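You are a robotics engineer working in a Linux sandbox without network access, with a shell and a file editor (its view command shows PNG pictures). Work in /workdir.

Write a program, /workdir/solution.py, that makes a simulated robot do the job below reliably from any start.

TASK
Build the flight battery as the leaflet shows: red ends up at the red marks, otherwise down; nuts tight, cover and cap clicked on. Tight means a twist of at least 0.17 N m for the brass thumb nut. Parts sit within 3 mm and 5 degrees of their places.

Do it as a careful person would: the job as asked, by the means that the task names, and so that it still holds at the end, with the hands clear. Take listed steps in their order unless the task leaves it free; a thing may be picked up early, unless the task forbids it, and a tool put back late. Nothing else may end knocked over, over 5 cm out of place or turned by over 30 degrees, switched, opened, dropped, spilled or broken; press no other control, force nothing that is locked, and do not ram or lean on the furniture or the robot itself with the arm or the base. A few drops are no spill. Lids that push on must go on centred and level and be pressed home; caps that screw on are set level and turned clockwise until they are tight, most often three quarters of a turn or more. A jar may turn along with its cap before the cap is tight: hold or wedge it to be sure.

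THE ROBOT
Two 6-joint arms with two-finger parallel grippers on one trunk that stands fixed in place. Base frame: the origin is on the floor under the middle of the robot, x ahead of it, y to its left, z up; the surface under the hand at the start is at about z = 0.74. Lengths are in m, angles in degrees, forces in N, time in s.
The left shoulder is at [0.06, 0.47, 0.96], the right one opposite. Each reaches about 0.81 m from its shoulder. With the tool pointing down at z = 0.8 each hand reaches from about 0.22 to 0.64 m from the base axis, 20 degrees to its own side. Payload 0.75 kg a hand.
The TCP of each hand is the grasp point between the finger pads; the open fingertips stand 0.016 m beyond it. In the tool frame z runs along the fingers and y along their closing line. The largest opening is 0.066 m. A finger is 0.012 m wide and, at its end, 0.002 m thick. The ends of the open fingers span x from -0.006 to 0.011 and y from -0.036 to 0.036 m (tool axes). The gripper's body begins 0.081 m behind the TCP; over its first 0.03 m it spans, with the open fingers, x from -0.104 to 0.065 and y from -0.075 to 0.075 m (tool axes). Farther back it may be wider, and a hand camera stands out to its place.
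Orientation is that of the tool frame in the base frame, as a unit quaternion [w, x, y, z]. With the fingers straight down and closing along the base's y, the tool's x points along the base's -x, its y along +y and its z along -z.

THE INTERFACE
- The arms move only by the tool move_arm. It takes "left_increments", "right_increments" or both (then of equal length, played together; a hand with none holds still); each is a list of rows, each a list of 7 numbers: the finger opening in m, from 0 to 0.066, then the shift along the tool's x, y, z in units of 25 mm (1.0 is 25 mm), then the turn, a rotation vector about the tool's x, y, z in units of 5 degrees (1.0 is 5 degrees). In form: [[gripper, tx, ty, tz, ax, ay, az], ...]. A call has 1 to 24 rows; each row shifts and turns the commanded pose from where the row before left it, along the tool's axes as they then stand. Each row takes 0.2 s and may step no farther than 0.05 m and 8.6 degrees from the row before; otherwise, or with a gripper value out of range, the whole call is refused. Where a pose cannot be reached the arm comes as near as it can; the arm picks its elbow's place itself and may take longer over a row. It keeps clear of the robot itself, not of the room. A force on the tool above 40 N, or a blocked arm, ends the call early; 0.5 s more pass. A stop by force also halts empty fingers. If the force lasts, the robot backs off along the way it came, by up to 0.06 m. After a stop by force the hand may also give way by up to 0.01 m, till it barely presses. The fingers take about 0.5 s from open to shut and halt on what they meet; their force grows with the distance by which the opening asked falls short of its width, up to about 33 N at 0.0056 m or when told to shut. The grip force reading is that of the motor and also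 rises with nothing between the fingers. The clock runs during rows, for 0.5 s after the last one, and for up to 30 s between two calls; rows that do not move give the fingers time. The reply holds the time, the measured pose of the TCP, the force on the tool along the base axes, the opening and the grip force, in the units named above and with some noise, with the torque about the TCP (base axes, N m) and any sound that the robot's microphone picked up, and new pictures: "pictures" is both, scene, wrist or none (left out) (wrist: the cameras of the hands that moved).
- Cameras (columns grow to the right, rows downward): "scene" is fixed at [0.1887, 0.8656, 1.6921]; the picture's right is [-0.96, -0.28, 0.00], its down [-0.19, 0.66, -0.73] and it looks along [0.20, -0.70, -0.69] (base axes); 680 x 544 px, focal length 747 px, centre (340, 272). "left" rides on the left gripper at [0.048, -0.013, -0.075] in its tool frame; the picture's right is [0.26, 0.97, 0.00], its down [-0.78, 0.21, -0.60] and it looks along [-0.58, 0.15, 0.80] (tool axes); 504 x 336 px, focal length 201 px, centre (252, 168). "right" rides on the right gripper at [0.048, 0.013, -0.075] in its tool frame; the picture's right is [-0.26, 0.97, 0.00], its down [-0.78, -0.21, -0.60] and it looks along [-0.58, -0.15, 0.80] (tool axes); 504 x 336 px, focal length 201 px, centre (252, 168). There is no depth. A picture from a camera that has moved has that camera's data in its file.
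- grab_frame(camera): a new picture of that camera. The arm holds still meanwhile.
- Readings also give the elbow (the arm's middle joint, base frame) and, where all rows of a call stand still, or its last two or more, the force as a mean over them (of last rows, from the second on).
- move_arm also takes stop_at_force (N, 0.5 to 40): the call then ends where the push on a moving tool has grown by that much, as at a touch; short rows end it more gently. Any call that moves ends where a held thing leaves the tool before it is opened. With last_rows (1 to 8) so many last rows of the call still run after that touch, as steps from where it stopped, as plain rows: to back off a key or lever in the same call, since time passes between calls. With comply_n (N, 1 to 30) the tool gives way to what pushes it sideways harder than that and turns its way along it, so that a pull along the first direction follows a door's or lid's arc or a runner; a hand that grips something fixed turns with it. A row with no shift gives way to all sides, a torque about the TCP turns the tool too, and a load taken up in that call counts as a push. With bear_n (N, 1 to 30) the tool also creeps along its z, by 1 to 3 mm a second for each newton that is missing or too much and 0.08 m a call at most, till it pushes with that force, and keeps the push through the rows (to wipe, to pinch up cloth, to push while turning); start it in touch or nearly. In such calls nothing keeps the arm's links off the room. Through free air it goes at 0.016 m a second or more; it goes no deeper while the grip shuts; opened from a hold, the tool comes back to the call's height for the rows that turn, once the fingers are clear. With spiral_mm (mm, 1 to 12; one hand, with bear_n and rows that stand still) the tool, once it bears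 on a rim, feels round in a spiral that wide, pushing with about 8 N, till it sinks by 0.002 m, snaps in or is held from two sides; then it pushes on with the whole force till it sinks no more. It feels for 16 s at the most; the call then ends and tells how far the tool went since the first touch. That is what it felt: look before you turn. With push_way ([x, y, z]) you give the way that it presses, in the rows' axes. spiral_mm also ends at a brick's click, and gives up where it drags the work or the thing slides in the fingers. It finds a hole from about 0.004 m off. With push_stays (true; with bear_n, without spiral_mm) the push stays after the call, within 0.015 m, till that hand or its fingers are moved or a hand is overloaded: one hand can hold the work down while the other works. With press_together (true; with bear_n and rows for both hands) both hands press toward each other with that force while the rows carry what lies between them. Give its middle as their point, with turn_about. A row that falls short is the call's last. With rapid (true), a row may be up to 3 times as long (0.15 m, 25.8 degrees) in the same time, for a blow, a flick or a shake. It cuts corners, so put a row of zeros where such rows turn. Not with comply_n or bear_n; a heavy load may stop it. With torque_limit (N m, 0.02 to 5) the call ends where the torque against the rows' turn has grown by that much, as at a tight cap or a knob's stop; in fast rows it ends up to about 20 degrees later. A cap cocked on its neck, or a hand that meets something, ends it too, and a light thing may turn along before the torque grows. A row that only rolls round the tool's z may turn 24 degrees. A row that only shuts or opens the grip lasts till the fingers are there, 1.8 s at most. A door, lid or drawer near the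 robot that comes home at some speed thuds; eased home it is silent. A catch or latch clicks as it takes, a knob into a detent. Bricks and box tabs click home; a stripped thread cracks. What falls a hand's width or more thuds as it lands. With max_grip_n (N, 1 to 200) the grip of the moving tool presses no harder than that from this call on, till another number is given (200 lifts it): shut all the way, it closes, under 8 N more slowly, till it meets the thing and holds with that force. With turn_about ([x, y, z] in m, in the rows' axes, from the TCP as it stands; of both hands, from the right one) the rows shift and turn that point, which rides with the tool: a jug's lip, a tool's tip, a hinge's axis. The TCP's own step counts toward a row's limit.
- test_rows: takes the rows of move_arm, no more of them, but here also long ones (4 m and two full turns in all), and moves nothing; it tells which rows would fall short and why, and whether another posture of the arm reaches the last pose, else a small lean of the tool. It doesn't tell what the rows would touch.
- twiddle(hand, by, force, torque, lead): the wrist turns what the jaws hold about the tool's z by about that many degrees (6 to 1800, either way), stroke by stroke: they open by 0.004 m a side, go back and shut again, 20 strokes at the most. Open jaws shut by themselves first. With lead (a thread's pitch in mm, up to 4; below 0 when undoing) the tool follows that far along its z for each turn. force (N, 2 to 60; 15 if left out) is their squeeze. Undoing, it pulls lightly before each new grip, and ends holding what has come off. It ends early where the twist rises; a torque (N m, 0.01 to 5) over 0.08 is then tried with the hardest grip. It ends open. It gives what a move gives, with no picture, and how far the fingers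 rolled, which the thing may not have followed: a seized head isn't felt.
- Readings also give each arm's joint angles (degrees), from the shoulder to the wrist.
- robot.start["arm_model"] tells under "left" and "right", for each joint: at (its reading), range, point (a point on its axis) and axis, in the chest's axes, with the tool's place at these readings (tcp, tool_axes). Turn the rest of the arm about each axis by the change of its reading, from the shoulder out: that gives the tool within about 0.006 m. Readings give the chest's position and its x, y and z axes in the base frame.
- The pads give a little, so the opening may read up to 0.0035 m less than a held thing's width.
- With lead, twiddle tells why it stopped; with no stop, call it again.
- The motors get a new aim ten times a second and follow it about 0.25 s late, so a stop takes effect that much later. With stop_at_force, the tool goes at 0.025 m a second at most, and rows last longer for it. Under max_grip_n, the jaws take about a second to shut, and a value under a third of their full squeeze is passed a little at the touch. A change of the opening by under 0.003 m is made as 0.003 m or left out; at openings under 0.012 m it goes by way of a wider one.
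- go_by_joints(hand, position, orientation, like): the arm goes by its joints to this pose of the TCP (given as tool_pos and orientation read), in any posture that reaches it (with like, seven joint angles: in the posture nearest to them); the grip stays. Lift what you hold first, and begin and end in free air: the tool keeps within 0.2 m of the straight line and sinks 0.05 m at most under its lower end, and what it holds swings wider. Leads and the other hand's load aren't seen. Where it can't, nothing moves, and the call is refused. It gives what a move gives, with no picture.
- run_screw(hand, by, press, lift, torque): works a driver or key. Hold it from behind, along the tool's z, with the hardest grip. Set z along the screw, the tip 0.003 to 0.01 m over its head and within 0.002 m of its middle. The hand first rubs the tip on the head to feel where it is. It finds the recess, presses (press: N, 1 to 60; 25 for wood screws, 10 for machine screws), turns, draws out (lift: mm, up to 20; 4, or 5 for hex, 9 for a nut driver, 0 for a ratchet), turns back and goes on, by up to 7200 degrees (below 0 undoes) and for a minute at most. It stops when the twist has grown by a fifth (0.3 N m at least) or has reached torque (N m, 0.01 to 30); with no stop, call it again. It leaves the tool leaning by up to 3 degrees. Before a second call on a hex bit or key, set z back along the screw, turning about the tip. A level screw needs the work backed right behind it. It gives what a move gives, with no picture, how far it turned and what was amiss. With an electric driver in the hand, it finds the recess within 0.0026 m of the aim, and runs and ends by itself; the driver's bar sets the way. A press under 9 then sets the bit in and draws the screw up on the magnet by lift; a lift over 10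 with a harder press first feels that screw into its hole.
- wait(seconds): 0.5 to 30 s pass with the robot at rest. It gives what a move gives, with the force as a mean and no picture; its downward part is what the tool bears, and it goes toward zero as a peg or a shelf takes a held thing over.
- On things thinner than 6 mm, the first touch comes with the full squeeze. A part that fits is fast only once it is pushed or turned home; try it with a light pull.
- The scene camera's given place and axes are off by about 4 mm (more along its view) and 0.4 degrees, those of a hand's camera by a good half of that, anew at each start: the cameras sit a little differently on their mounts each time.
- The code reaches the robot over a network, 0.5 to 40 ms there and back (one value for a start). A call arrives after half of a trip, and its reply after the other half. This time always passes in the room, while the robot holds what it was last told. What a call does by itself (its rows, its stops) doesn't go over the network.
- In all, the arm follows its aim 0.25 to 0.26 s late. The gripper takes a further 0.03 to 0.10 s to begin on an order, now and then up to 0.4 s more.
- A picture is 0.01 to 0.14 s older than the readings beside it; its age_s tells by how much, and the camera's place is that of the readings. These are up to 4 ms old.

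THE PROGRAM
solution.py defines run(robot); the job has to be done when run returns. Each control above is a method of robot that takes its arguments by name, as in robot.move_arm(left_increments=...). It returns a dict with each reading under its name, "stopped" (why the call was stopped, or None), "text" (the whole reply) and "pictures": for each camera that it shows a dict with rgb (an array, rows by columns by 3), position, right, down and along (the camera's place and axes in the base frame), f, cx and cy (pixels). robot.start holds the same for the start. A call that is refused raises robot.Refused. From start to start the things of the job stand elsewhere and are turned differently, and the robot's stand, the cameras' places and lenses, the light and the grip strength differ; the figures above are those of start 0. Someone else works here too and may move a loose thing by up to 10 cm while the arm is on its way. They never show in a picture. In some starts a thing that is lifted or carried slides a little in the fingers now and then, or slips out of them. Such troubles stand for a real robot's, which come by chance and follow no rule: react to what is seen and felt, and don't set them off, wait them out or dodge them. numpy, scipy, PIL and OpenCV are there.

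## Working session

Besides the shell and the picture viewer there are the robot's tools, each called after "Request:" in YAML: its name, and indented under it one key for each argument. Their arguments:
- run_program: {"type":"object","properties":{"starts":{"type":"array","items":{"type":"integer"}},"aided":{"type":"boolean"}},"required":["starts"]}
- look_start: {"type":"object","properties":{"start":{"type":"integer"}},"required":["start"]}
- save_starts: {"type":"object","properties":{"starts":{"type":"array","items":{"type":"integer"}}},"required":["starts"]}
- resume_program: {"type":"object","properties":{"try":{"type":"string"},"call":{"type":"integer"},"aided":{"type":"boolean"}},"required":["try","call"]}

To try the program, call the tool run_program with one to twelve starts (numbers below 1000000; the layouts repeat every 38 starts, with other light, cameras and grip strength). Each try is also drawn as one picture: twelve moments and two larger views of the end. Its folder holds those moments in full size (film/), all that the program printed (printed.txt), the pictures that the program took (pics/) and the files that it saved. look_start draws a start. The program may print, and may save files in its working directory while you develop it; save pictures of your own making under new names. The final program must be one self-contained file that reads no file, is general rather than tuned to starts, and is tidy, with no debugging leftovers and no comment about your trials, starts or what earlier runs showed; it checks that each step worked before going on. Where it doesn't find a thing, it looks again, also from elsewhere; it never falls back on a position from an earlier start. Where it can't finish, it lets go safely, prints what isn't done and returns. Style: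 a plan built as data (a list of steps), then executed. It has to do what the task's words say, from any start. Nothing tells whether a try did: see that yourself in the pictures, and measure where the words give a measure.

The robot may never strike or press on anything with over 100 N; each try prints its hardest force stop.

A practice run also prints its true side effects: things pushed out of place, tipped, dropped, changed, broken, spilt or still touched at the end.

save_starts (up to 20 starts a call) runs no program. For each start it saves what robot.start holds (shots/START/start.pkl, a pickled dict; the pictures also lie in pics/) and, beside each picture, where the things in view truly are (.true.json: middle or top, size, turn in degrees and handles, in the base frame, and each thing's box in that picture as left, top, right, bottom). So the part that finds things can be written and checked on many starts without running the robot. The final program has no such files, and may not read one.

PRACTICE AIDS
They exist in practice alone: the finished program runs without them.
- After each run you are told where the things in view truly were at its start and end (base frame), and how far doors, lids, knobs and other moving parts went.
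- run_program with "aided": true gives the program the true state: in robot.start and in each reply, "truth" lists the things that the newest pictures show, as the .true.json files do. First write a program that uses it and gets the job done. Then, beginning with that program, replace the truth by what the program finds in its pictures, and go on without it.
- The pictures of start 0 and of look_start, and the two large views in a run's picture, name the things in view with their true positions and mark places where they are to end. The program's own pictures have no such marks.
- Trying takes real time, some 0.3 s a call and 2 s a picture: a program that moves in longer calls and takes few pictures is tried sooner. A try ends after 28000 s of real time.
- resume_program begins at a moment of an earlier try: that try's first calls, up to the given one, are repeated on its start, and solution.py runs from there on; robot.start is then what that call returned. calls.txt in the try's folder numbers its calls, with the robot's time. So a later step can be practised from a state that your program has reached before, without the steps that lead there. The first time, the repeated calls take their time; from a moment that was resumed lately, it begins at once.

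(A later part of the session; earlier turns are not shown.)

```bash
cd /workdir && cat src/e_world.py src/f_motion.py
```

```text
# ------------------------------------------------------- what is known so far

class Thing:
    """A part: its pose in the base frame or, while it is held, in the axes of that hand."""

    def __init__(self, kind, T):
        self.kind, self.shape, self.rest, self.hand = kind, SHAPES[kind], T, None
        self.placed = False

    @property
    def T(self):
        return self.rest if self.hand is None else self.hand.T @ self.rest

    def correct(self, twist):
        self.rest = nudged(self.rest, twist)

    def motion(self, size):
        """How its pose depends on the unknowns, as a twist about the origin."""
        M = np.zeros((6, size)) if self.hand is None else self.hand.motion(size)
        M[:, self.rows] = twist_at(self.T[:3, 3], np.eye(3) if self.hand is None else self.hand.T[:3, :3])
        return M


class World:
    """The things and the arms' errors, kept in one Kalman filter that the pictures feed."""
    PICTURE_DOUBT = np.diag(spread(0.12, 0.08) ** 2)

    def __init__(self, arms):
        self.arms, self.things, self.members, self.last_seen = arms, [], [], {}
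        self.P = np.zeros((0, 0))
        for arm in arms:
            self.enrol(arm, arm.DOUBT)

    def enrol(self, member, doubt):
        member.rows = slice(len(self.P), len(self.P) + len(doubt))
        self.P = np.pad(self.P, (0, len(doubt)))
        self.P[member.rows, member.rows] = np.diag(doubt ** 2)
        self.members.append(member)

    def add(self, kind, T, doubt):
        thing = Thing(kind, T)
        self.enrol(thing, doubt)
        self.things.append(thing)
        return thing

    def forget(self, thing):
        """Drops a thing that is no longer where it was; its last place tells where to look for it."""
        self.last_seen[family(thing)] = np.r_[thing.T[:2, 3], TABLE]
        self.things.remove(thing)
        if thing.hand:
            thing.hand.held = None

    def loosen(self, thing, doubt, point=None):
        """Adds doubt to a thing's pose; the turn is about a point in the frame that it rests in."""
        B = twist_at(np.zeros(3) if point is None else point - thing.rest[:3, 3])
        self.P[thing.rows, thing.rows] += B @ np.diag(doubt ** 2) @ B.T

    def put(self, thing, T, doubt, hand=None, point=None):
        """Starts a thing's pose afresh, at rest or in a hand."""
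        thing.rest, thing.hand = T, hand
        self.P[thing.rows, :] = self.P[:, thing.rows] = 0
        self.loosen(thing, doubt, point)

    def drift(self, arm, distance):
        """The part of an arm's error that depends on its posture fades and renews as it moves."""
        keep = np.exp(-distance / 150.0)
        rows = slice(arm.rows.stop - 6, arm.rows.stop)
        self.P[rows, :] *= keep
        self.P[:, rows] *= keep
        self.P[rows, rows] += np.diag(arm.DOUBT[-6:] ** 2 * (1 - keep ** 2))
        arm.correct(np.r_[np.zeros(12), (keep - 1) * arm.error[12:]])

    def of(self, kind):
        return [t for t in self.things if t.kind.startswith(kind)]

    @property
    def base(self):
        return self.of("base")[0]

    def bodies(self, *without):
        leaflet = [Body("leaflet", SHAPES["leaflet"], t.T) for t in self.of("base")]
        return [b for b in self.things + self.arms + leaflet if b not in without]

    def view(self, arm, picture):
        view = View(picture)
        view.arm, view.T = arm, arm.camera
        arm.gain = view.balance(self.bodies(), arm.gain)
        return view

    def relative(self, view, body):
        """How the pose of a body, as the camera has it, depends on the unknowns; and its covariance."""
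        size = len(self.P)
        A = twist_at(-body.T[:3, 3]) @ (body.motion(size) - view.arm.camera_motion(size))
        return A, A @ self.P @ A.T + self.PICTURE_DOUBT

    def sight(self, view, body, least=0.6, start=None):
        """Fits a body to a picture; if enough of its edges show, all estimates learn from that.

        Gives True then, False if the body is not where it should be, None if it is out of sight.
        """
        view.T = view.arm.camera
        A, S = self.relative(view, body)
        probe, others = Body(body.kind, body.shape, body.T), self.bodies(body)
        probe.T = view.search(probe, others, S)[1] if start is None else start
        view.share, after = view.refine(probe, others, body.T, S)
        if view.share is None:
            return None
        twist, seen = twist_between(body.T, probe.T), inverse(view.T) @ probe.T
        view.surprise = twist @ np.linalg.solve(S, twist)
        if view.share < least or view.surprise > 45:
            return False
        gain = np.linalg.solve(S, A @ self.P).T
        for _ in range(2):
            left = twist_between(body.T, view.arm.camera @ seen) - self.PICTURE_DOUBT @ np.linalg.solve(S, twist)
            for member in self.members:
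                member.correct(gain[member.rows] @ left)
        self.P -= gain @ (S - after) @ gain.T
        self.P = (self.P + self.P.T) / 2
        view.T = view.arm.camera
        return True

    def spot(self, view, kind, bounds, shape=None):
        """Bodies of this kind that a picture shows on the table, apart from the known things."""
        look, others, shape = LOOKS[kind], self.bodies(), shape or SHAPES[kind]
        rough = max(4.0, 0.14 * shape.radius)
        S = np.diag(spread((rough, rough, 0.3 * rough), (1.2, 1.2, 5 if len(look.yaws) > 1 else 2)) ** 2)
        for x, y in view.blobs(look, others, bounds)[:8]:
            guesses = [Body(kind, shape, flat(x, y, rest_height(kind), yaw)) for yaw in look.yaws]
            if max(view.bare(guess, others) for guess in guesses[::3]) < 0.7:
                continue
            T = max((view.search(guess, others, S) for guess in guesses), key=lambda found: found[0])[1]
            probe = Body(kind, shape, T)
            share = view.refine(probe, others, T, S)[0] or 0
            view.last = share, view.bare(probe, others), view.likeness(probe, others)
            if share > 0.68 and view.bare(probe, others) > 0.75 and view.likeness(probe, others) > 0.55:
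                if kind not in ("nut", "cap") or round_kind(view, probe, others) == kind:
                    yield probe

    def adopt(self, view, probe):
        """Makes a spotted body a known thing."""
        T = flat(*probe.T[:2, 3], rest_height(probe.kind), yaw_of(probe.T))
        thing = self.add(probe.kind, T, spread((30, 30, 0.5 if probe.kind == "base" else 0.2), (0.1, 0.1, 10)))
        thing.shape = probe.shape
        if self.sight(view, thing, start=probe.T):
            return thing
        self.things.remove(thing)
        return None


def family(thing):
    return thing.kind.split(",")[0]


def rest_height(kind):
    return TABLE + NEST_FLOOR * (kind == "base")


def round_kind(view, body, others):
    """Tells a nut, with its dark bore, from the cap; None if the picture is too coarse for that."""
    seen, _, points = view.surface(Body("cap", SHAPES["cap"], body.T), others)
    off, top = norm(points[:, :2], axis=1), points[:, 2] > 13.9
    middle, ring = seen[top & (off < 3)].sum(1), seen[top & (off > 6.5) & (off < 10)].sum(1)
    across = view.f * 6.6 * (view.eye[2] - body.T[2, 3]) / norm(view.eye - body.T[:3, 3]) ** 2
    if len(middle) < 3 or len(ring) < 20 or across < 3:
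        return None
    depth = middle.min() / np.median(ring)
    view.depth = depth, across
    return "nut" if depth < 0.8 else "cap" if depth > 0.88 else None


# -------------------------------------------------------------------- motion

class Trouble(Exception):
    """A step did not go as planned."""


def line(arm, start, goal, pace):
    """Joint readings along a straight move of the tool, in steps of pace millimetres."""
    twist = twist_between(start, goal)
    count = int(max(norm(twist[:3]) / pace, deg(norm(twist[3:])) / min(pace, 6))) + 1
    return [arm.joints_for(nudged(start, twist * k / count)) for k in range(1, count + 1)]


def sweep(start, goal):
    """Joint readings along an even move of all joints."""
    count = int(max(np.abs(goal - start) / rad([2.5, 2.5, 3, 7, 6, 8]))) + 1
    return list(np.linspace(start, goal, count + 1)[1:])


def ease(arm, T):
    """How comfortably an arm reaches a pose: 1 at ease, below 0 not at all."""
    q = arm.joints_for(T)
    return min(1.0, (arm.spare(q) - 3) / 12, (deg(q[2]) - 24) / 20, (deg(q[4]) - 12) / 15, (165 - abs(deg(q[3]))) / 50)


class Mover:
    """Moves the arms by the estimate of where they truly are."""

    def __init__(self, robot):
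        self.robot = robot
        self.left, self.right = self.arms = [Arm(side, robot.start) for side in ("left", "right")]
        self.world = World(self.arms)

    def other(self, arm):
        return self.right if arm is self.left else self.left

    def call(self, control, **arguments):
        reply = getattr(self.robot, control)(**arguments)
        for arm in self.arms:
            before = arm.T
            arm.read(reply)
            twist = twist_between(before, arm.T)
            self.world.drift(arm, 0.5 + norm(twist[:3]) + 150 * norm(twist[3:]))
        return reply

    def command(self, arm, aims, rest=1, **options):
        """Plays joint commands as rows. Gives the last reply."""
        rows = []
        for aim in aims:
            before = arm.chain(arm.aim)[0]
            twist = twist_between(before, arm.chain(aim)[0])
            count = int(max(norm(twist[:3]) / 42, deg(norm(twist[3:])) / 8)) + 1
            for q in np.linspace(arm.aim, aim, count + 1)[1:]:
                after = arm.chain(q)[0]
                step, before = inverse(before) @ after, after
                rows.append(np.r_[arm.asked / 1000, step[:3, 3] / 25, deg(turn_of(step[:3, :3])) / 5].tolist())
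            arm.aim = aim
        rows += [[arm.asked / 1000] + [0.0] * 6] * rest
        for part in np.array_split(rows, (len(rows) + 23) // 24):
            reply = self.call("move_arm", **{arm.side + "_increments": part.tolist()}, **options)
            arm.stale += 1
            if reply["stopped"]:
                arm.aim, arm.stale = arm.neutral(arm.q)[0], np.inf
                break
        return reply

    def relax(self, arm):
        """Sets the command anew, to where the arm stands at rest; for free air only."""
        aim = arm.neutral(arm.q)[0]
        T = arm.chain(aim)[0]
        x, y, z, w = Rotation.from_matrix(T[:3, :3]).as_quat()
        like = np.insert(deg(arm.q) * np.array([-arm.sign, 1, 1, -arm.sign, 1, -arm.sign]), 2, 0)
        with contextlib.suppress(self.robot.Refused):
            self.call("go_by_joints", hand=arm.side, position=(T[:3, 3] / 1000).tolist(), orientation=[w, x, y, z],
                      like=like.tolist())
            arm.aim, arm.stale = aim, 0

    def follow(self, arm, path, **options):
        """Takes the joints through these readings; each command leads its joint by that joint's friction."""
        aims, aim, anchor = [], arm.aim, arm.q
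        for q in path:
            still, play = arm.neutral(q)
            moves = np.abs(q - anchor) > 0.12 * play
            aim = np.where(moves, still + np.sign(q - anchor) * play, aim)
            anchor = np.where(moves, q, anchor)
            aims.append(aim)
        return self.command(arm, aims, **options)

    def jog(self, arm, change):
        """Moves joints by small angles, taking up whatever play they have left in that direction."""
        still, play = arm.neutral(arm.q)
        way = np.sign(change)
        taken = np.clip(0.75 * play - way * (arm.aim - still), 0, 1.5 * play)
        return self.command(arm, [arm.aim + way * taken + change * share for share in (0.5, 1)])

    def glide(self, arm, goal, pace=8.0, **options):
        reply = self.follow(arm, line(arm, arm.T, goal, pace), **options)
        if reply["stopped"] and not options:
            raise Trouble(reply["stopped"])
        return reply

    def settle(self, arm, goal, point, allowed, above=False, tries=4):
        """Trims the tool's pose with the lightest joints that will do. Tells whether it got there.

        The errors that are allowed are those at a point (tool axes). With above, the tool stays
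        over the goal, such that a move of the shoulder alone will take it there.
        """
        for attempt in range(tries + 1):
            here = apply(arm.T, point)
            error = np.r_[apply(goal, point) - here, twist_between(arm.T, goal)[3:]]
            J = full = arm.jacobian(here)
            self.note("settle", attempt, error[2], end=" ")
            if above:
                error, J = error - J[:, 1] * error[2] / J[2, 1], J - np.outer(J[:, 1], J[2] / J[2, 1])
            self.note(np.r_[error[:3], deg(error[3:])])
            error, J = error / allowed, J / allowed[:, None]
            if np.abs(error).max() < 1 or attempt == tries or arm.strain > 20:
                return np.abs(error).max() < 1
            for joints in ([3, 4, 5], [2, 3, 4, 5], [0, 3, 4, 5], [0, 2, 3, 4, 5], [0, 1, 2, 3, 4, 5]):
                change = np.zeros(6)
                change[joints] = np.linalg.lstsq(J[:, joints], error, rcond=1e-6)[0]
                if np.abs(error - J @ change).max() < 0.7:
                    break
            if above:
                change[1] = -(full[2] @ change) / full[2, 1] * (abs(full[2] @ change) > 4)
            self.jog(arm, 0.85 * change)

    def dip(self, arm, drop, pace=3.0, **options):
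        """Lowers (or raises) the tool by the shoulder alone, which leaves the other joints as they are trimmed."""
        angle = -drop / arm.jacobian(arm.T[:3, 3])[2, 1]
        steps = np.linspace(0, angle, int(abs(drop) / pace) + 2)[1:]
        return self.follow(arm, [arm.q + np.eye(6)[1] * step for step in steps], **options)

    def press(self, arm, newtons):
        """Pushes straight down with the fingertips, harder and harder till it clicks. Tells whether it did."""
        rest, clicked = arm.aim, False
        give = -arm.jacobian(apply(arm.T, PAD))[2] / 1000 / STIFFNESS
        for force in np.linspace(0, newtons, 5)[1:]:
            reply = self.command(arm, list(np.linspace(arm.aim, rest + force * give, 4)[1:]))
            self.note("press", force, arm.T[:3, 3], arm.force, deg(arm.q - rest), {k: v for k, v in reply.items() if not k.startswith(('left', 'right', 'chest', 'time', 'text', 'pic', 'truth'))}, [x for x in reply['text'].split('\n') if not x.startswith(('left', 'right', 'chest', 'time'))])
            clicked = "click" in reply["text"]
            if clicked or reply["stopped"]:
                break
        self.command(arm, list(np.linspace(arm.aim, arm.neutral(arm.q)[0], 5)[1:]))
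        return clicked

    def note(self, *words, **k):
        pass

    def set_grip(self, arm, opening, **options):
        arm.asked = float(np.clip(opening, 0, 66))
        return self.command(arm, [], rest=2, **options)

    def room(self, arm, T, opening=None, without=(), enough=15.0):
        """Room around the hand, and what it holds, if the tool stood at T."""
        shape = arm.shape if opening is None else hand_shape(round(opening))
        bodies = [Body("hand", shape, T)] + [Body(t.kind, t.shape, T @ t.rest) for t in [arm.held] if t]
        others = self.world.bodies(arm, arm.held, *without)
        return min(min(clearance(b, others, enough), lowest(b) - TABLE + 4) for b in bodies)

    def raised(self, arm, T, height):
        """T, swung up about the shoulder till the hand and its load are over this height."""
        low = min([lowest(Body("hand", arm.shape, T))] + [lowest(Body(t.kind, t.shape, T @ t.rest)) for t in [arm.held] if t])
        out = apply(T, (0, 0, -HAND)) - arm.shoulder
        up = out[2] + max(height - low, 0)
        reach = min(norm(out[:2]), np.sqrt(max(max(norm(out), 585) ** 2 - up ** 2, 1e4)))
        return shifted(T, np.r_[unit(out[:2]) * reach, up] - out)

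    def travel(self, arm, goal, without=()):
        """Goes to a pose through free air, over the things in the way."""
        arm.post = None
        if arm.stale > 20 and self.room(arm, arm.T) > 8:
            self.relax(arm)
        need = min(12.0, self.room(arm, arm.T, without=without) - 1.5, self.room(arm, goal, without=without) - 1.5)
        routes = []
        for height, tuck in itertools.product((0, 800, 845, 880, 915, 960), (0, 1)):
            ends = [self.raised(arm, T, height) for T in (arm.T, goal)]
            first, last = (arm.joints_for(T) for T in ends)
            middle = (first + last) / 2 + tuck * rad([0, -16, 26, 0, -8, 0])
            path = (line(arm, arm.T, ends[0], 22) if height else []) + sweep(first, middle) + sweep(middle, last)
            path += line(arm, ends[1], goal, 18) if height else []
            routes.append((len(path) + 6 * tuck, path))
        for _, path in sorted(routes, key=lambda route: route[0]):
            halves = [(a + b) / 2 for a, b in zip([arm.q] + path, path)]
            if all(arm.spare(q) > 1 and self.room(arm, arm.tool_at(q), without=without) >= need
                   for q in path[::-1] + halves):
                reply = self.follow(arm, path)
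                if reply["stopped"]:
                    raise Trouble(reply["stopped"])
                return
        raise Trouble(f"no free way for the {arm.side} hand")
```

```bash
cd /workdir && cat src/g_look.py src/h_hand.py
```

```text
# ------------------------------------------------------------------- looking

NEEDED = {"base": 1, "rack": 1, "cover": 1, "board": 1, "frame": 1, "link": 4, "nut": 2, "cap": 1}
LOOSE = ("cover", "board", "frame", "link", "nut", "cap")
SURVEY = [("right", 570, -20, 0), ("left", 570, -20, 0), ("left", 640, 210, 25), ("left", 440, 200, -25),
          ("right", 430, -130, -25), ("right", 420, -330, 0), ("right", 580, -270, 25), ("right", 690, -350, 0)]


def bearing(arm, point):
    return deg(np.arctan2(point[1] - arm.shoulder[1], point[0] - arm.shoulder[0]))


def aimed(arm, point, distance, axes, ahead=20.0):
    """Tool pose with these axes whose camera has the point at this distance, clear of the fingers."""
    eye = arm.lens[:3, 3]
    return pose(point - axes @ (eye + unit(np.array([ahead, 0, 30]) - eye) * distance), axes)


class Watcher(Mover):
    """Takes pictures and finds the parts."""

    def picture(self, arm):
        shot = self.robot.grab_frame(camera=arm.side)["pictures"][arm.side]
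        arm.view = self.world.view(arm, shot)
        return arm.view

    def behold(self, arm, point, distance, roll=0.0, floor=0.0):
        """Brings a hand's camera to where it looks down on a point, and takes a picture."""
        self.set_grip(arm, 66) if arm.asked < 66 and not arm.held else None
        options = []
        for lean, swing, more in itertools.product((0, 10, 20, 30, 40), (0, -20, 20), (0, 40, 80)):
            T = aimed(arm, point, distance + more, leaning(bearing(arm, point) + swing, lean, roll))
            if ease(arm, T) > 0.2 and T[2, 3] > floor:
                options.append((lean / 10 + abs(swing) / 15 + more / 25 - 2 * ease(arm, T), T))
        for _, T in sorted(options, key=lambda option: option[0]):
            if self.room(arm, T, enough=25) >= 25:
                self.travel(arm, T)
                return self.picture(arm)
        raise Trouble("no place to look from")

    def scan(self, view):
        """Learns from the known things in a picture and adds the missing ones that it shows."""
        world = self.world
        for thing in list(world.things):
            others = world.bodies(thing)
            bare = view.bare(thing, others) if norm(thing.T[:3, 3] - view.eye) < 430 else 0
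            if bare > 0.5 and world.sight(view, thing, 0.7) is False:
                if bare > 0.85 and thing.kind in LOOSE and not thing.placed and view.likeness(thing, others) < 0.4:
                    self.note("forget", thing.kind, thing.T[:3, 3])
                    world.forget(thing)
        for kind, count in NEEDED.items():
            if len(world.of(kind)) < count and (kind == "base" or world.things):
                y = world.base.T[1, 3] if world.things else 0.0
                shape = rack_shape(SLOTS) if kind == "rack" else None
                for probe in world.spot(view, kind, ((270, 800), (y - 410, y + 410)), shape):
                    if len(world.of(kind)) < count and norm(probe.T[:3, 3] - view.eye) < 430:
                        world.adopt(view, probe)

    def missing(self):
        return [kind for kind, count in NEEDED.items() if len(self.world.of(kind)) < count]

    def begin(self):
        for arm in self.arms:
            arm.view = self.world.view(arm, self.robot.start["pictures"][arm.side])
            self.world.sight(arm.view, arm)
        for arm in self.arms:
            self.park(arm)

    def survey(self):
        """Looks the table over, from other places too, until all parts are found."""
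        for dx, dy, distance in ((0, 0, 250), (-70, 45, 230), (50, -45, 230)):
            for side, x, y, roll in SURVEY:
                arm = getattr(self, side)
                if (dx or dy) and not self.missing():
                    return
                self.make_way(arm)
                self.scan(self.behold(arm, np.array([x + dx, y + dy, TABLE]), distance, roll, 895))
        if self.missing():
            raise Trouble("not found: " + ", ".join(self.missing()))

    def seek(self, kind):
        """Looks for a part that has gone missing: around its last place, then all over the table."""
        near = self.world.last_seen[kind]
        arm = self.left if near[1] > 0 else self.right
        self.make_way(arm)
        for dx, dy, roll in ((0, 0, 0), (70, 0, 25), (-70, 0, -25), (0, 80, 0), (0, -80, 0)):
            with contextlib.suppress(Trouble):
                self.scan(self.behold(arm, near + (dx, dy, 0), 220, roll, 850))
            if kind not in self.missing():
                return
        self.survey()

    def make_way(self, arm):
        if self.other(arm).sign * self.other(arm).T[1, 3] < 150:
            self.park(self.other(arm))

    def park(self, arm):
        self.travel(arm, pose((330, 330 * arm.sign, 980), leaning(-27 * arm.sign, 5)))

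    def sort_cells(self):
        """Tells the cells in the rack apart by the colour of their upper ends."""
        world, rack = self.world, self.world.of("rack")[0]
        for attempt, roll in enumerate((0, 30, -30)):
            view = self.behold(self.left, rack.T[:3, 3] + 40 * Z, 190 + 20 * attempt, roll, 860)
            if not world.of("cell"):
                if not world.sight(view, rack):
                    continue
                rack.shape = SHAPES["rack"]
                for x, y in SLOTS:
                    world.add("cell", rack.T @ flat(x, y, 6), spread((1.5, 1.5, 0.5), (0.5, 0.5, 1)))
            for cell in [t for t in world.things if t.kind == "cell"]:
                seen, _, points = view.surface(cell, world.bodies(cell))
                band = seen[(points[:, 2] > 60) & (norm(points[:, :2], axis=1) > 6)]
                red = band[:, 0] > 1.5 * band[:, 1]
                if len(band) > 15 and abs(red.mean() - 0.3) > 0.15:
                    cell.kind = "cell, red up" if red.mean() > 0.3 else "cell, red down"
                    cell.shape = SHAPES[cell.kind]
                    self.note(cell.kind, red.mean(), world.sight(view, cell), view.share)
            if len(world.of("cell, red")) == len(SLOTS):
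                return
        raise Trouble("the cells' ends could not be told apart")

    def post(self, observer, body, hands):
        """Puts the idle hand's camera where it sees a body from the side, out of the working hand's way.

        The first of the hands is the working one as it holds that body; the others are further poses of it.
        """
        if observer.asked < 66:
            self.set_grip(observer, 66)
        point, worker = apply(body.T, body.shape.middle), self.other(observer)
        others = self.world.bodies(*self.arms, worker.held)
        across = unit(point - apply(hands[0].T, worker.lens[:3, 3]))
        options = []
        for swing, lean, ahead, distance in itertools.product(range(-60, 61, 20), range(15, 66, 10), (27, -15, -45),
                                                              (160, 190, 220, 260, 310)):
            T = aimed(observer, point, distance, leaning(bearing(observer, point) + swing, lean), ahead)
            ray = unit(point - apply(T, observer.lens[:3, 3]))
            if ease(observer, T) > 0.3 and -0.75 < ray[2] < -0.2:
                options.append((distance / 60 + 3 * (ray @ across) ** 2 - ease(observer, T) - ahead / 100, T))
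        options.append((-np.inf, observer.T))
        view = copy.copy(observer.view)
        for least in (0.6, 0.3):
            for _, T in sorted(options, key=lambda option: option[0]):
                hand = Body("hand", observer.shape, T)
                view.T = T @ observer.lens
                if (lowest(hand) > TABLE + 35 and clearance(hand, hands + others, 22) >= 22 and norm(point - view.eye) < 315
                        and view.bare(body, others + [hand, hands[0]]) > least):
                    self.note("post", T[:3, 3], view.eye, view.bare(body, others + [hand, hands[0]]))
                    return None if T is observer.T else self.travel(observer, T)
        self.park(observer)


# ------------------------------------------------------ taking and placing

# Where a part is gripped: the places along its length (best first), the height of the fingertips, its width there,
# the opening on the way in, and the bearings that the tool may have in the part's axes.
Grip = collections.namedtuple("Grip", "places tip width opening bearings")
ANY = range(-180, 180, 12)
GRIPS = {
    "cell": Grip([0], 55, 21, 36, ANY),
    "frame": Grip([63], 6, 16, 30, ANY),
    "link": Grip([0], 6, 24.8, 37, (61.6, -118.4)),
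    "board": Grip([0], 13.5, 18, 32, ANY),
    "nut": Grip([0], 5, 25, 40, ANY),
    "cover": Grip([-20, -30, -45, -60], 58, 58, 66, (90,)),
    "cap": Grip([0], 4, 24.5, 40, ANY),
}
ROUND = ("cell", "nut", "cap")
LEANS = range(10, 61, 5)


def holding(y, tip, azimuth, lean, skew=0.0):
    """Pose of the tool in the axes of a part, with the fingertips at this place and height."""
    R = leaning(azimuth, lean) @ about(0, rad(skew))
    return pose(np.array([0, y, tip + 6 * np.sin(rad(lean)) + 4 * np.cos(rad(lean))]) - R @ PAD, R)


class Handler(Watcher):
    """Takes parts up and brings them over their places."""

    def merit(self, arm, T, opening, thing, rise):
        """How good a pose of the tool is for gripping or letting go: below 0 it will not do."""
        comfort = min(ease(arm, T), ease(arm, shifted(T, rise * Z)))
        if comfort < 0:
            return comfort - 1
        room = self.room(arm, T, opening, (thing, self.other(arm)), 6.0)
        return min(comfort, (room - 0.5) / 5) + 0.2 * comfort - 0.1 * abs(arm.joints_for(T)[3])

    def plan(self, arm, thing, start, target):
        """The merit of the grip that suits both ends best, the tool in the part's axes, and the part at its target."""
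        grip, options = GRIPS[family(thing)], []
        bare, hand = [Body(thing.kind, thing.shape, np.eye(4))], hand_shape(grip.opening)
        for y, lean in itertools.product(grip.places, LEANS):
            holds = [holding(y, grip.tip, azimuth, lean) for azimuth in grip.bearings]
            puts = [self.merit(arm, target @ G, grip.width + 7, thing, 20) for G in holds]
            if max(puts) < 0:
                continue
            takes = [self.merit(arm, start @ G, grip.opening, thing, 35) for G in holds]
            k = np.argmax(takes if family(thing) in ROUND else np.minimum(takes, puts))
            j = np.argmax(puts) if family(thing) in ROUND else k
            if clearance(Body("hand", hand, holds[k]), bare) > 1:
                merit, cost = min(takes[k], puts[j]), lean / 100 + abs(y - grip.places[0]) / 35
                options.append((merit + 0.3 * (takes[k] + puts[j]) - cost + 9 * (merit > 0.1), merit,
                                holds[k], target @ holds[j] @ inverse(holds[k])))
        return max(options, key=lambda option: option[0], default=(0, -1, None, None))[1:]

    def confirm(self, arm, thing):
        """Makes sure by a new picture that a part still lies where it was seen."""
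        if self.world.sight(self.picture(arm), thing, 0.55) is False:
            self.note("gone", thing.kind, arm.view.share, arm.view.surprise)
            self.world.forget(thing)
            raise Trouble(f"the {thing.kind} is not where it was")

    def straddle(self, arm, thing, hold):
        """Lowers the open fingers round a part where the pictures show it."""
        def goal(rise):
            return shifted(thing.T @ hold, rise * Z)

        tips = apply(goal(0), [(4, side * arm.asked / 2, 16) for side in (1, -1)])
        top = apply(thing.T, thing.shape.points)[:, 2].max() - tips[:, 2].min() + 2
        self.travel(arm, goal(top + 20))
        self.world.loosen(thing, spread((2, 2, 0.1), (0.05, 0.05, 3)))
        self.confirm(arm, thing)
        self.note("seen", arm.view.share, thing.T[:3, 3])
        for _ in range(3):
            self.glide(arm, goal(top + 6))
            self.confirm(arm, thing)
            self.settle(arm, goal(top - 4), PAD, spread((1.4, 1.4, 1), 3), above=True)
            self.dip(arm, (arm.T - goal(max(top - 9, 1)))[2, 3])
            self.note("dipped", (arm.T - goal(top))[:3, 3])
            if (arm.T - goal(top))[2, 3] < -4:
                self.glide(arm, goal(0), 4)
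                self.settle(arm, goal(0), PAD, spread((1.4, 1.4, 2), 3))
                if (arm.T - goal(0))[2, 3] < 4:
                    return
        self.glide(arm, goal(top + 20))
        raise Trouble(f"the fingers do not get round the {thing.kind}")

    def take(self, arm, thing, hold, lift=25.0):
        """Grips a part and lifts it."""
        grip = GRIPS[family(thing)]
        self.set_grip(arm, grip.opening)
        self.straddle(arm, thing, hold)
        self.note("at grip", self.world.sight(self.picture(arm), thing), arm.view.share, twist_between(thing.T @ hold, arm.T))
        self.set_grip(arm, 0)
        self.note("shut", arm.opening, twist_between(thing.T @ hold, arm.T))
        if not -4.5 < arm.opening - grip.width < 3:
            self.set_grip(arm, grip.opening)
            self.glide(arm, shifted(arm.T, 30 * Z), 6)
            self.world.forget(thing)
            raise Trouble(f"the fingers missed the {thing.kind}")
        self.attach(arm, thing, apply(hold, PAD))
        self.glide(arm, shifted(arm.T, lift * Z), 6)

    def attach(self, arm, thing, spot):
        """The shut fingers centre a spot of a part between them, and square the part up."""
        T = inverse(arm.T) @ thing.T
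        point = apply(T, spot)
        if thing.kind != "cover":
            twist = np.cross(T[:3, 2], unit(T[:3, 2] * (1, 0, 1)))
        else:
            twist = np.cross(T[:3, 0], Y) * np.sign(T[1, 0])
        T = pose(point * (1, 0, 1), turn(twist)) @ pose(-point) @ T
        self.world.put(thing, T, spread((0.8, 0.5, 0.8), 1.5 + deg(np.abs(twist)) / 2), arm, point)
        arm.held = thing

    def watch(self, arm, marks, slide=0.0):
        """Finds the held part, which may have slid in the fingers, and the things that it is to fit."""
        world, thing = self.world, arm.held
        views = [self.picture(eye) for eye in (arm, self.other(arm))]
        for view, mark in itertools.product(views, marks):
            self.note("watch", view.arm.side, mark.kind, world.sight(view, mark), view.share, end="; ")
        for size in (slide, 2.5, 5):
            world.loosen(thing, spread((0.3 + size, 0.3, 0.3 + size), (0.6, 0.6 + 2 * size, 0.6)), PAD)
            before = thing.rest
            seen = [world.sight(view, thing) for view in views]
            self.note(thing.kind, size, seen, *[v.share for v in views], twist_between(before, thing.rest)[:3], deg(twist_between(before, thing.rest)[3:]))
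            if any(seen):
                return
        raise Trouble(f"the {thing.kind} is not seen in the hand")

    def hover(self, arm, entry, point, marks, allowed):
        """Lines the held part up just over the pose at which it enters its place, entry()."""
        thing = arm.held
        self.watch(arm, marks, 1.0)
        goal = entry() @ inverse(thing.rest)
        height = (arm.T - goal)[2, 3]
        if height > 14:
            self.follow(arm, [arm.joints_for(goal) + np.eye(6)[1] * h / arm.jacobian(goal[:3, 3])[2, 1]
                              for h in np.linspace(height, 11, 4)[1:]])
            self.watch(arm, marks)
        self.settle(arm, entry() @ inverse(thing.rest), apply(thing.rest, point), allowed, above=True)

    def stir(self, arm, point, middle, radius, swing=0.0):
        """Takes a point of the tool round a level spiral with the wrist joints alone, and then to its middle.

        Meanwhile the tool swings to and fro about the upright by up to swing degrees.
        """
        here = apply(arm.T, point)
        J = arm.jacobian(here)[[0, 1, 5], 3:]
        angles = np.linspace(0, 4 * np.pi, 15)[1:]
        size = radius * np.minimum(1, 0.3 + angles / angles[-1])
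        path = np.c_[size * np.cos(angles), size * np.sin(angles), rad(swing) * np.sin(angles / 2)]
        changes = np.linalg.solve(J, (np.vstack([path, 0 * Z]) + (middle - here) * (1, 1, 0)).T).T
        return self.command(arm, [arm.aim + np.r_[0, 0, 0, change] for change in changes])

    def feel(self, arm, entry, point, depth, swing=0.0):
        """Lowers the held part lightly, and stirs it till its point has sunk that deep. Tells whether it has."""
        thing = arm.held

        def height():
            return (apply(thing.T, point) - apply(entry(), point))[2]

        self.dip(arm, height() + depth + 2.5)
        for radius in (1.5, 2.5, 3.5):
            self.note("feel", apply(inverse(entry()) @ thing.T, point) - point, deg(twist_between(entry(), thing.T)[3:]))
            if height() < -depth:
                return True
            self.stir(arm, apply(thing.rest, point), apply(entry(), point), radius / (1 + swing), swing * radius)
        self.note("feel end", apply(inverse(entry()) @ thing.T, point) - point, deg(twist_between(entry(), thing.T)[3:]))
        return height() < -depth

    def insert(self, arm, entry, fit, marks):
        """Gets the held part into its place; where it stays on a rim, it is lifted and lined up anew."""
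        thing, lead = arm.held, fit.points[0]

        def height(point):
            return (apply(thing.T, point) - apply(entry(), point))[2]

        self.travel(arm, shifted(entry() @ inverse(thing.rest), 24 * Z))
        for _ in range(8):
            self.hover(arm, entry, lead, marks, fit.allowed)
            if all(self.feel(arm, entry, lead, *stage) for stage in fit.stages):
                if len(fit.points) > 1:
                    self.watch(arm, marks, 1.0)
                self.note("depths", *[height(point) for point in fit.points])
                if max(map(height, fit.points)) < 0.5 * height(lead):
                    return
            self.dip(arm, height(lead) - 12)
        raise Trouble(f"the {thing.kind} does not go into its place")

    def lower(self, arm, target):
        """Takes the held part down to a pose in short steps, as far as it goes freely."""
        thing, stirred = arm.held, False
        goal = target @ inverse(thing.rest)
        for _ in range(16):
            left = (arm.T - goal)[2, 3]
            if left < 1.2:
                break
            self.glide(arm, shifted(goal, max(left - 8, -1) * Z), 3)
            self.note("lower", apply(inverse(target), arm.held.T[:3, 3]), deg(twist_between(target, arm.held.T)[3:]))
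            if left - (arm.T - goal)[2, 3] < 1:
                if stirred or left < 6:
                    break
                stirred = self.stir(arm, thing.rest[:3, 3], target[:3, 3], 2.0, 1.0)

    def let_go(self, arm, T, doubt):
        """Opens the fingers, and draws them up and away from the part, which is then taken to lie at T."""
        thing, arm.held = arm.held, None
        grip = GRIPS[family(thing)]
        self.set_grip(arm, grip.width + 9)
        self.world.put(thing, T, doubt)
        self.glide(arm, shifted(arm.T, 32 * Z), 6)

    def free_spots(self, arm, thing, hold):
        """Poses on the table, the nearest first, at which a hand can leave a part well clear of the others."""
        others, yaw = self.world.bodies(thing, *self.arms), yaw_of(thing.T)
        turns = range(-180, 180, 30) if family(thing) in ROUND else (0, -15, 15, -35, 35)
        for x, y in sorted(itertools.product(range(370, 620, 30), range(-360, 331, 30)), key=lambda p: norm(p - thing.T[:2, 3])):
            for T in (flat(x, y, TABLE, yaw + more) for more in turns):
                if (ease(arm, T @ hold) > 0.4 and clearance(Body(thing.kind, thing.shape, T), others, 30) >= 30
                        and self.merit(arm, T @ hold, GRIPS[family(thing)].opening, thing, 35) > 0.4):
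                    yield T
                    if family(thing) in ROUND:
                        break

    def set_down(self, arm, spot, height=20.0):
        """Leaves the held part on the table."""
        self.travel(arm, shifted(spot, height * Z) @ inverse(arm.held.rest))
        self.lower(arm, spot)
        self.let_go(arm, spot, spread((4, 4, 0.2), (0.1, 0.1, 6)))

    def fetch(self, user, thing, target):
        """Moves a part, with whichever hand can take it, to where the user hand can take it to its target."""
        grip = GRIPS[family(thing)]
        skews = range(-15, 16, 3) if thing.kind == "cover" else [0]
        options = [(self.merit(arm, thing.T @ G, grip.opening, thing, 35), abs(skew) / 10 + lean / 100, arm, G)
                   for arm, lean, azimuth, skew in itertools.product(self.arms, LEANS, grip.bearings, skews)
                   for G in [holding(grip.places[-1], grip.tip, azimuth, lean, skew)]]
        merit, _, arm, hold = max(options, key=lambda option: min(option[0], 0.5) - option[1] + 9 * (option[0] > 0.2))
        self.note("fetch", thing.kind, arm.side, merit, _)
        spots = self.free_spots(arm, thing, hold) if merit > 0 else ()
        for spot in itertools.islice(spots, 60):
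            merit, then, _ = self.plan(user, thing, spot, target)
            if merit > 0.1 and self.merit(user, spot @ then, grip.opening, thing, 35) > 0.8:
                self.note("to", spot[:3, 3], yaw_of(spot))
                self.make_way(arm)
                self.take(arm, thing, hold, 8)
                self.watch(arm, [], 1.0)
                return self.set_down(arm, spot, 8)
        raise Trouble(f"no grip suits the {thing.kind}")
```

```bash
cd /workdir && cat src/i_jobs.py jobs.py dev_head.py ex.py build.sh; cat lib/calls.py lib/pics.py lib/replay.py; ls runs | tail -30
```

```text
# ------------------------------------------------------------------ the job

# How a part is fitted: by which hand, on what, and the heights in that thing's axes at which it enters its
# guides, is let go, and sits. Its points have to enter; the first leads, tipped down by tilt degrees, lined up as
# closely as allowed, and is felt in by stages (depth, swing).
Fit = collections.namedtuple("Fit", "side on entry release seat points tilt allowed stages")
ENDS = [63 * Y, -63 * Y]
FITS = {
    "cell": Fit("left", "base", BLOCK_TOP, 25, 3.6, [0 * Y], 0, spread(0.9, (2, 2, 10)), [(2.5, 0)]),
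    "frame": Fit("left", "base", STUD_TOP, 90, 73.2, ENDS, 1.6, spread(0.8, (0.6, 1.5, 0.6)), [(2, 0), (9, 1)]),
    "link": Fit("right", "frame", 7.5, 4.5, 2.9, [0 * Y], 0, spread(1.0, (2, 2, 1.5)), [(3, 0)]),
    "board": Fit("right", "base", STUD_TOP, 92, 90.2, ENDS, 1.6, spread(0.8, (0.6, 1.5, 0.6)), [(2, 0), (8, 1)]),
    "nut": Fit("right", "base", STUD_TOP, 99, 97.9, [0 * Y], 0, spread(0.8, (1, 1, 10)), [(2, 0)]),
    "cover": Fit("right", "base", 106, 37, BLOCK_TOP, [0 * Y] + ENDS, 0, spread(1.2, 1), [(6, 0.5)]),
    "cap": Fit("right", "board", 33, 27, 23, [0 * Y], 0, spread(0.8, (1.5, 1.5, 10)), [(2, 0)]),
}


class Builder(Handler):
    """The steps of the leaflet."""

    def prepare(self, *_):
        self.begin()
        self.survey()
        self.sort_cells()

    def choose(self, arm, kind, target):
        """The loose part of a kind that is best taken to a pose, with the grip and its final pose."""
        if kind in self.missing():
            self.seek(kind)
        loose = sorted((t for t in self.world.of(kind) if not t.placed), key=lambda t: norm(t.T[:3, 3] - arm.shoulder))
        options = [(*self.plan(arm, t, t.T, target), t) for t in loose[:1 if kind.startswith("cell") else 4]]
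        merit, hold, final, thing = max(options, key=lambda option: option[0])
        self.note("choose", kind, merit)
        if merit < 0.1:
            self.fetch(arm, thing, target)
            merit, hold, final = self.plan(arm, thing, thing.T, target)
        self.note("hold", apply(hold, PAD), tilt_of(hold @ pose(rotation=DOWN)))
        return thing, hold, final

    def observe(self, arm, thing, hold, poses):
        """Posts the other hand where it sees a part enter its place and stays clear of the work."""
        hand = hand_shape(GRIPS[family(thing)].opening)
        busy = [Body("hand", hand, shifted(T @ hold, z * Z)) for T in poses for z in (15, -25, 60, 105)]
        busy += [Body(thing.kind, thing.shape, shifted(T, z * Z)) for T in poses for z in (0, 40)]
        self.post(self.other(arm), Body(thing.kind, thing.shape, shifted(poses[0], 12 * Z)), busy + [arm])

    def bring(self, kind, x, y):
        """Takes a part and leads it into its guides. Gives the hand and the part's pose by height."""
        world, fit = self.world, FITS[kind.split(",")[0]]
        arm, support = getattr(self, fit.side), world.of(fit.on)[0]
        thing, hold, final = self.choose(arm, kind, support.T @ flat(x, y, fit.release))
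        yaw = yaw_of(inverse(support.T) @ final)
        tipped = pose(fit.points[0], about(0, -rad(fit.tilt))) @ pose(-fit.points[0])

        def place(height):
            return support.T @ flat(x, y, height, yaw)

        if self.other(arm).post != family(thing):
            spots = [(0, 0)] + HOLES[:2] + HOLES[-2:] if family(thing) == "cell" else [(x, y)]
            self.observe(arm, thing, hold, [support.T @ flat(*spot, fit.entry, yaw) for spot in spots])
            self.other(arm).post = family(thing)
        self.take(arm, thing, hold)
        self.mark("lifted")
        self.insert(arm, lambda: place(fit.entry) @ tipped, fit, [support] + world.of("cover") * (kind == "cap"))
        self.mark("entered")
        return arm, place

    def offset(self, thing, place):
        """Looks at a part that was left in its place. Gives how far its points lie off it, or None."""
        world, points = self.world, np.array(FITS[family(thing)].points)
        world.loosen(world.base, spread((0.3, 0.3, 0.02), (0.02, 0.02, 0.15)))
        views = [self.picture(eye) for eye in self.arms]
        for view in views:
            world.sight(view, world.base)
        for doubt in (spread((0.5, 0.5, 1.5), 1), spread((2, 2, 6), 4)):
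            world.put(thing, place(), doubt)
            seen = [world.sight(view, thing) for view in views]
            self.note("seated", thing.kind, seen, *[v.share for v in views], apply(thing.T, points) - apply(place(), points), deg(twist_between(place(), thing.T)[3:]))
            if any(seen):
                return apply(thing.T, points) - apply(place(), points)
        return None

    def fit(self, kind, x, y):
        arm, place = self.bring(kind, x, y)
        thing, fit = arm.held, FITS[family(arm.held)]
        self.lower(arm, place(fit.release))
        self.mark("lowered")
        if kind == "cap":
            self.press(arm, 20)
        self.let_go(arm, place(fit.seat), spread(0.5, 1))
        thing.placed = True
        self.offset(thing, lambda: place(fit.seat))

    def push(self, kind, opening, newtons):
        """Presses on the top of a part with the fingertips."""
        arm, thing = self.right, self.world.of(kind)[0]
        top = flat(*thing.T[:3, 3] + thing.shape.points[:, 2].max() * Z)
        poses = [top @ holding(0, 0, bearing(arm, top[:3, 3]), lean) for lean in LEANS]
        T = next(T for T in poses if min(ease(arm, T), ease(arm, shifted(T, 25 * Z))) > 0.4)
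        self.set_grip(arm, opening)
        self.travel(arm, shifted(T, 25 * Z))
        self.glide(arm, shifted(T, 5 * Z), 4)
        self.settle(arm, shifted(T, 2 * Z), PAD, spread(2, 3), above=True)
        self.dip(arm, (arm.T - T)[2, 3] + 1)
        self.note("touch", (arm.T - T)[:3, 3])
        self.press(arm, newtons)
        self.note("after", (arm.T - T)[:3, 3])
        self.glide(arm, shifted(T, 30 * Z), 6)
        fit = FITS[kind]
        self.offset(thing, lambda: self.world.of(fit.on)[0].T @ flat(0, 0, fit.seat))

    def mark(self, tag):
        pass

    def stroke(self, arm, nut):
        """The lean, and the bearings from first to last, that give a hand its longest clockwise turn of a nut."""
        T, options, azimuths = flat(*nut.T[:3, 3]), [], range(120, -121, -4)
        for lean in range(20, 46, 5):
            fits = [self.merit(arm, T @ holding(0, GRIPS["nut"].tip, azimuth, lean), 34, nut, 25) > 0.2 for azimuth in azimuths]
            for good, run in itertools.groupby(zip(fits, azimuths), key=lambda pair: pair[0]):
                bearings = [azimuth for _, azimuth in run]
                if good and len(bearings) > 5:
                    options.append((len(bearings) - lean / 2, lean, bearings))
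        if not options:
            raise Trouble("the nut is out of reach")
        return max(options)[1:]

    def gauge(self, arm, nut):
        """The gap between a nut and the board, by a new picture."""
        world, view = self.world, self.picture(arm)
        world.loosen(world.base, spread((0.2, 0.2, 0.02), (0.02, 0.02, 0.1)))
        world.loosen(nut, spread((0.3, 0.3, 1), 0.3))
        for thing in (world.base, world.of("board")[0]):
            world.sight(view, thing)
        seen = world.sight(view, nut, 0.5)
        self.note("gauge", seen, view.share, apply(inverse(world.base.T), nut.T[:3, 3]), apply(inverse(world.base.T), world.of("board")[0].T[:3, 3]))
        return (nut.T - world.base.T)[2, 3] - BOARD_TOP

    def screw(self, gap, x, y):
        """Turns a nut down, stroke by stroke, till it has this gap to the board or, with None, till it is tight."""
        arm = self.left if y > 0 else self.right
        nut = min(self.world.of("nut"), key=lambda t: norm(t.T[:3, 3] - apply(self.world.base.T, (x, y, BOARD_TOP))))
        self.make_way(arm)
        lean, bearings = self.stroke(arm, nut)
        self.note("stroke", lean, bearings[0], bearings[-1])

        def tool(azimuth, rise):
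            return flat(*nut.T[:3, 3] + rise * Z) @ holding(0, GRIPS["nut"].tip, azimuth, lean)

        def swing(start, end, rise, **options):
            steps = np.linspace(start, end, int(abs(end - start) / 7) + 2)[1:]
            return self.follow(arm, [arm.joints_for(tool(azimuth, rise)) for azimuth in steps], **options)

        def turn_once(limit):
            """Makes one stroke. Tells whether the twist rose to the limit."""
            self.settle(arm, tool(bearings[0], 0.5), PAD, spread((2.5, 2.5, 3.2), 3))
            self.set_grip(arm, 0)
            if arm.opening < GRIPS["nut"].width - 5:
                raise Trouble("the fingers missed the nut")
            reply = swing(bearings[0], bearings[-1], 0, torque_limit=limit)
            azimuth = deg(np.arctan2(arm.T[1, 2], arm.T[0, 2]))
            self.note("turned", azimuth, arm.opening, reply["stopped"], reply[arm.side + "_wrist_torque"], deg(arm.q - arm.aim), [x for x in reply['text'].split('\n') if not x.startswith(('left', 'right', 'chest', 'time', 'stopped'))])
            self.set_grip(arm, 35)
            swing(azimuth, bearings[0], 1)
            return "torque" in (reply["stopped"] or "") or reply[arm.side + "_wrist_torque"][2] > limit + 0.1

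        self.set_grip(arm, 35)
        for _ in range(10):
            self.travel(arm, tool(bearings[0], 25))
            self.gauge(arm, nut)
            self.glide(arm, tool(bearings[0], 0), 4)
            left = self.gauge(arm, nut) - (gap or 0)
            strokes = 5 if gap is None else min(5, round(left / (PITCH * np.ptp(bearings) / 360)))
            tight = any(turn_once(TIGHT) for _ in range(strokes))
            if tight and not turn_once(HOME):
                turn_once(HOME)
            self.glide(arm, shifted(arm.T, 25 * Z), 6)
            if tight or strokes < 5:
                return
        raise Trouble("the nut does not get tight")


PITCH, TIGHT, HOME = 1.0, 0.25, 0.35
Step = collections.namedtuple("Step", "name skill kind x y")
PLAN = [
    Step("finding the parts", Builder.prepare, None, 0, 0),
    *[Step(f"cell {k + 1}", Builder.fit, "cell, red up" if hole in MARKED else "cell, red down", *hole)
      for k, hole in enumerate(HOLES)],
    Step("link frame", Builder.fit, "frame", 0, 0),
    *[Step(f"copper link {k + 1}", Builder.fit, "link", 0, y) for k, y in enumerate(COLUMNS[::-1])],
    Step("balance board", Builder.fit, "board", 0, 0),
    Step("left thumb nut", Builder.fit, "nut", 0, STUDS[1]),
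    Step("right thumb nut", Builder.fit, "nut", 0, STUDS[0]),
    Step("running the right nut down", Builder.screw, 1.2, 0, STUDS[0]),
    Step("tightening the left nut", Builder.screw, None, 0, STUDS[1]),
    Step("tightening the right nut", Builder.screw, None, 0, STUDS[0]),
    Step("cover", Builder.fit, "cover", 0, 0),
    Step("clicking the cover on", Builder.push, "cover", 34, 28),
    Step("cap", Builder.fit, "cap", 0, 0),
    Step("clicking the cap on", Builder.push, "cap", 6, 28),
]

Builder.mark = save_state
def do(B, steps):
    for step in steps:
        for attempt in range(3):
            try:
                step.skill(B, *step[2:]); save_state(B, step.name); break
            except Trouble as e:
                B.note('TROUBLE', step.name, e); print('trouble', step.name, e)
                if any(a.held for a in B.arms) or attempt == 2: raise

def main(robot, resume, work):
    global BENCH
    robot = Spy(robot); start = robot.start
    BENCH = B = load_state(Builder, robot, *resume) if resume else Builder(robot)
    t = time.process_time()
    try: work(B)
    except Trouble as e: print('TROUBLE', e)
    finally: pickle.dump((start, LOG), open('log.pkl', 'wb')); save_state(B, 'end')
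    print(len(LOG), time.process_time() - t)


import pickle, time
LOG = []
class Spy:
    """Logs calls for offline study."""
    def __init__(s, robot): s.r, s.start, s.Refused = robot, robot.start, robot.Refused
    def __getattr__(s, name):
        def f(**k):
            o = getattr(s.r, name)(**k)
            LOG.append(dict(name=name, args=k, o=o, aims=[a.aim.copy() for a in BENCH.arms]))
            return o
        return f

np.set_printoptions(precision=2, suppress=True, linewidth=200)
NOTES = open('notes.txt', 'w')
def note(self, *words, **k):
    print(len(LOG) + FIRST, *[('%.2f' % w if isinstance(w, float) else w) for w in words], file=NOTES, flush=True, **k)
Mover.note = note
View.surprise = View.share = 0.0
_sight = World.sight
def sight(self, view, body, *a, **k):
    view.fitted = None
    r = _sight(self, view, body, *a, **k)
    if view.fitted is not None and SHOW:
        edges, off, trust = view.fitted
        lo = np.maximum(edges.pixel.min(0) - 14, 0).astype(int); hi = np.minimum(edges.pixel.max(0) + 14, view.size).astype(int)
        s = 400 / max(hi - lo)
        im = cv2.resize((255 * (np.clip(view.rgb[lo[1]:hi[1], lo[0]:hi[0], ::-1], 0, 255) / 255) ** .7).astype('u1'), None, fx=s, fy=s, interpolation=cv2.INTER_CUBIC)
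        for p, o, t in zip(edges.pixel, off, trust):
            cv2.circle(im, tuple(np.round(((p + .5 - lo) * s - .5) * 16).astype(int)), 14, (0, 255, 0) if t > .3 and abs(o) < .8 else (0, 0, 255) if t > .3 else (255, 0, 255), -1, cv2.LINE_AA, 4)
        cv2.imwrite('fit_%04d_%s_%s.jpg' % (len(LOG) + FIRST, view.arm.side[0], body.kind.replace(', red ', '_')), im[::-1, ::-1])
    return r
World.sight = sight
SHOW = False
FIRST = 0
def save_state(B, tag=''):
    W = B.world
    arms = [{k: v for k, v in a.__dict__.items() if k not in ('shape', 'held', 'view')} for a in B.arms]
    things = [dict({k: v for k, v in t.__dict__.items() if k not in ('shape', 'hand')}, hand=t.hand and t.hand.side) for t in W.things]
    extra = {k: v for k, v in B.__dict__.items() if k not in ('robot', 'left', 'right', 'arms', 'world')}
    pickle.dump(dict(P=W.P, arms=arms, things=things, extra=extra, last_seen=W.last_seen, calls=len(LOG) + FIRST), open('state_%d.pkl' % (len(LOG) + FIRST), 'wb'))
    B.note('STATE', tag)
def load_state(cls, robot, run, call):
    global FIRST
    import glob, re
    f = glob.glob('/workdir/runs/%s*/state_%d.pkl' % (run if '_' in run else run + '_start', call))[0]
    d = pickle.load(open(f, 'rb')); FIRST = d['calls']; st = int(f.split('_start')[1].split('/')[0])
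    now, robot.start = getattr(robot, 'start', None), pickle.load(open('/workdir/shots/0/start.pkl', 'rb'))
    B = cls(robot); W = B.world; W.last_seen = d.get('last_seen', {}); W.P = d['P']; B.__dict__.update(d['extra'])
    for a, s in zip(B.arms, d['arms']):
        a.__dict__.update(s); a.stale = s.get('stale', np.inf); a.shape = hand_shape(round(2 * a.opening) / 2); a.view = View(robot.start['pictures'][a.side]); a.view.arm = a
    for s in d['things']:
        t = Thing(s['kind'], s['rest']); t.__dict__.update(s); t.hand = s['hand'] and getattr(B, s['hand'])
        if t.hand: t.hand.held = t
        W.things.append(t); W.members.append(t)
    if now and 'left_tool_pos' in now:
        for a in B.arms: a.read(now)
    return B
SHOW = True
def work(B):
    do(B, PLAN[19:])
def run(robot): main(robot, ('034', 746), work)
#!/bin/sh
cd /workdir; cat src/[a-y]_*.py dev_head.py jobs.py $1 > solution.py; python3 -m py_compile solution.py
import sys
exec(open('lib/dev.py').read())
run, first = sys.argv[1], int(sys.argv[2])
start, L = pickle.load(open(glob.glob('runs/%s*/log.pkl' % (run if '_' in run else run + '_start'))[0], 'rb'))
side = sys.argv[3]
for n in range(int(sys.argv[4]), int(sys.argv[5]) + 1):
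    l = L[n - first - 1]; o = l['o']
    if l['name'] == 'grab_frame': continue
    K = Linkage((60, 470 if side == 'left' else -470, 960))
    w, x, y, z = o[side + '_orientation']
    q = K.solve(pose(1000 * np.array(o[side + '_tool_pos']), Rotation.from_quat([x, y, z, w]).as_matrix()))
    aim = l['aims'][side == 'right']
    print(n, l['name'], len(l['args'].get(side + '_increments', [])), 't', o['time_s'], 'pos', 1000 * np.array(o[side + '_tool_pos']), 'lag', deg(q - aim), 'F', o[side + '_force'], 'M', o[side+'_wrist_torque'], 'w', o[side + '_grip_width'], o['stopped'], o.get('sound', ''))
    if len(sys.argv) > 6: print('   ', [x for x in o['text'].split('\n') if not x.startswith(('left_', 'right_', 'chest', 'time'))])
import sys
exec(open('/workdir/lib/dev.py').read())
run, first, cols, scale = sys.argv[1], int(sys.argv[2]), int(sys.argv[3]), float(sys.argv[4])
start, L = pickle.load(open(glob.glob('/workdir/runs/%s*/log.pkl' % (run if '_' in run else run + '_start'))[0], 'rb'))
ims = []
for n in sys.argv[5:]:
    n, *box = n.split(':')
    o = L[int(n) - first - 1]['o']
    for k, p in o['pictures'].items():
        im = np.array(p['rgb'])[..., ::-1]
        im = (255 * (im / 255) ** .75).astype('u1')
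        if k != 'scene': im = im[::-1, ::-1]
        if box: x0, y0, x1, y1 = map(int, box[0].split(',')); im = im[y0:y1, x0:x1]
        im = cv2.resize(im, None, fx=scale, fy=scale, interpolation=cv2.INTER_CUBIC)
        cv2.putText(im, n + k, (4, 14), 0, .5, (0, 255, 255)); ims.append(im)
montage(ims, cols, '/workdir/v/m.png')
exec(open('/workdir/lib/dev.py').read())
os.makedirs('/tmp/dev',exist_ok=True);os.chdir('/tmp/dev');exec(open('/workdir/dev_head.py').read());os.chdir('/workdir');SHOW=False
Mover.note=lambda s,*w,**k:print(*[('%.2f' % x if isinstance(x, float) else x) for x in w],**k)
class Fake:
    class Refused(Exception): pass
    def __init__(s,f=None):
        if f: s.start,s.log=pickle.load(open(f,'rb'))
        s.i=0
    def __getattr__(s,name):
        def f(**k):
            l=s.log[s.i];s.i+=1;assert l['name']==name,(s.i,name,l['name']);return l['o']
        return f
011_start0
012_start0
012_start5
013_start0
014_start0
015_start0
016_start0
017_start0
018_start0
019_start0
020_start0
021_start0
022_start0
023_start0
024_start0
025_start0
026_start0
027_start0
028_start0
029_start1
029_start2
029_start4
030_start2
031_start2
032_start2
033_start2
034_start2
035_start2
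036_start2
037_start2
```

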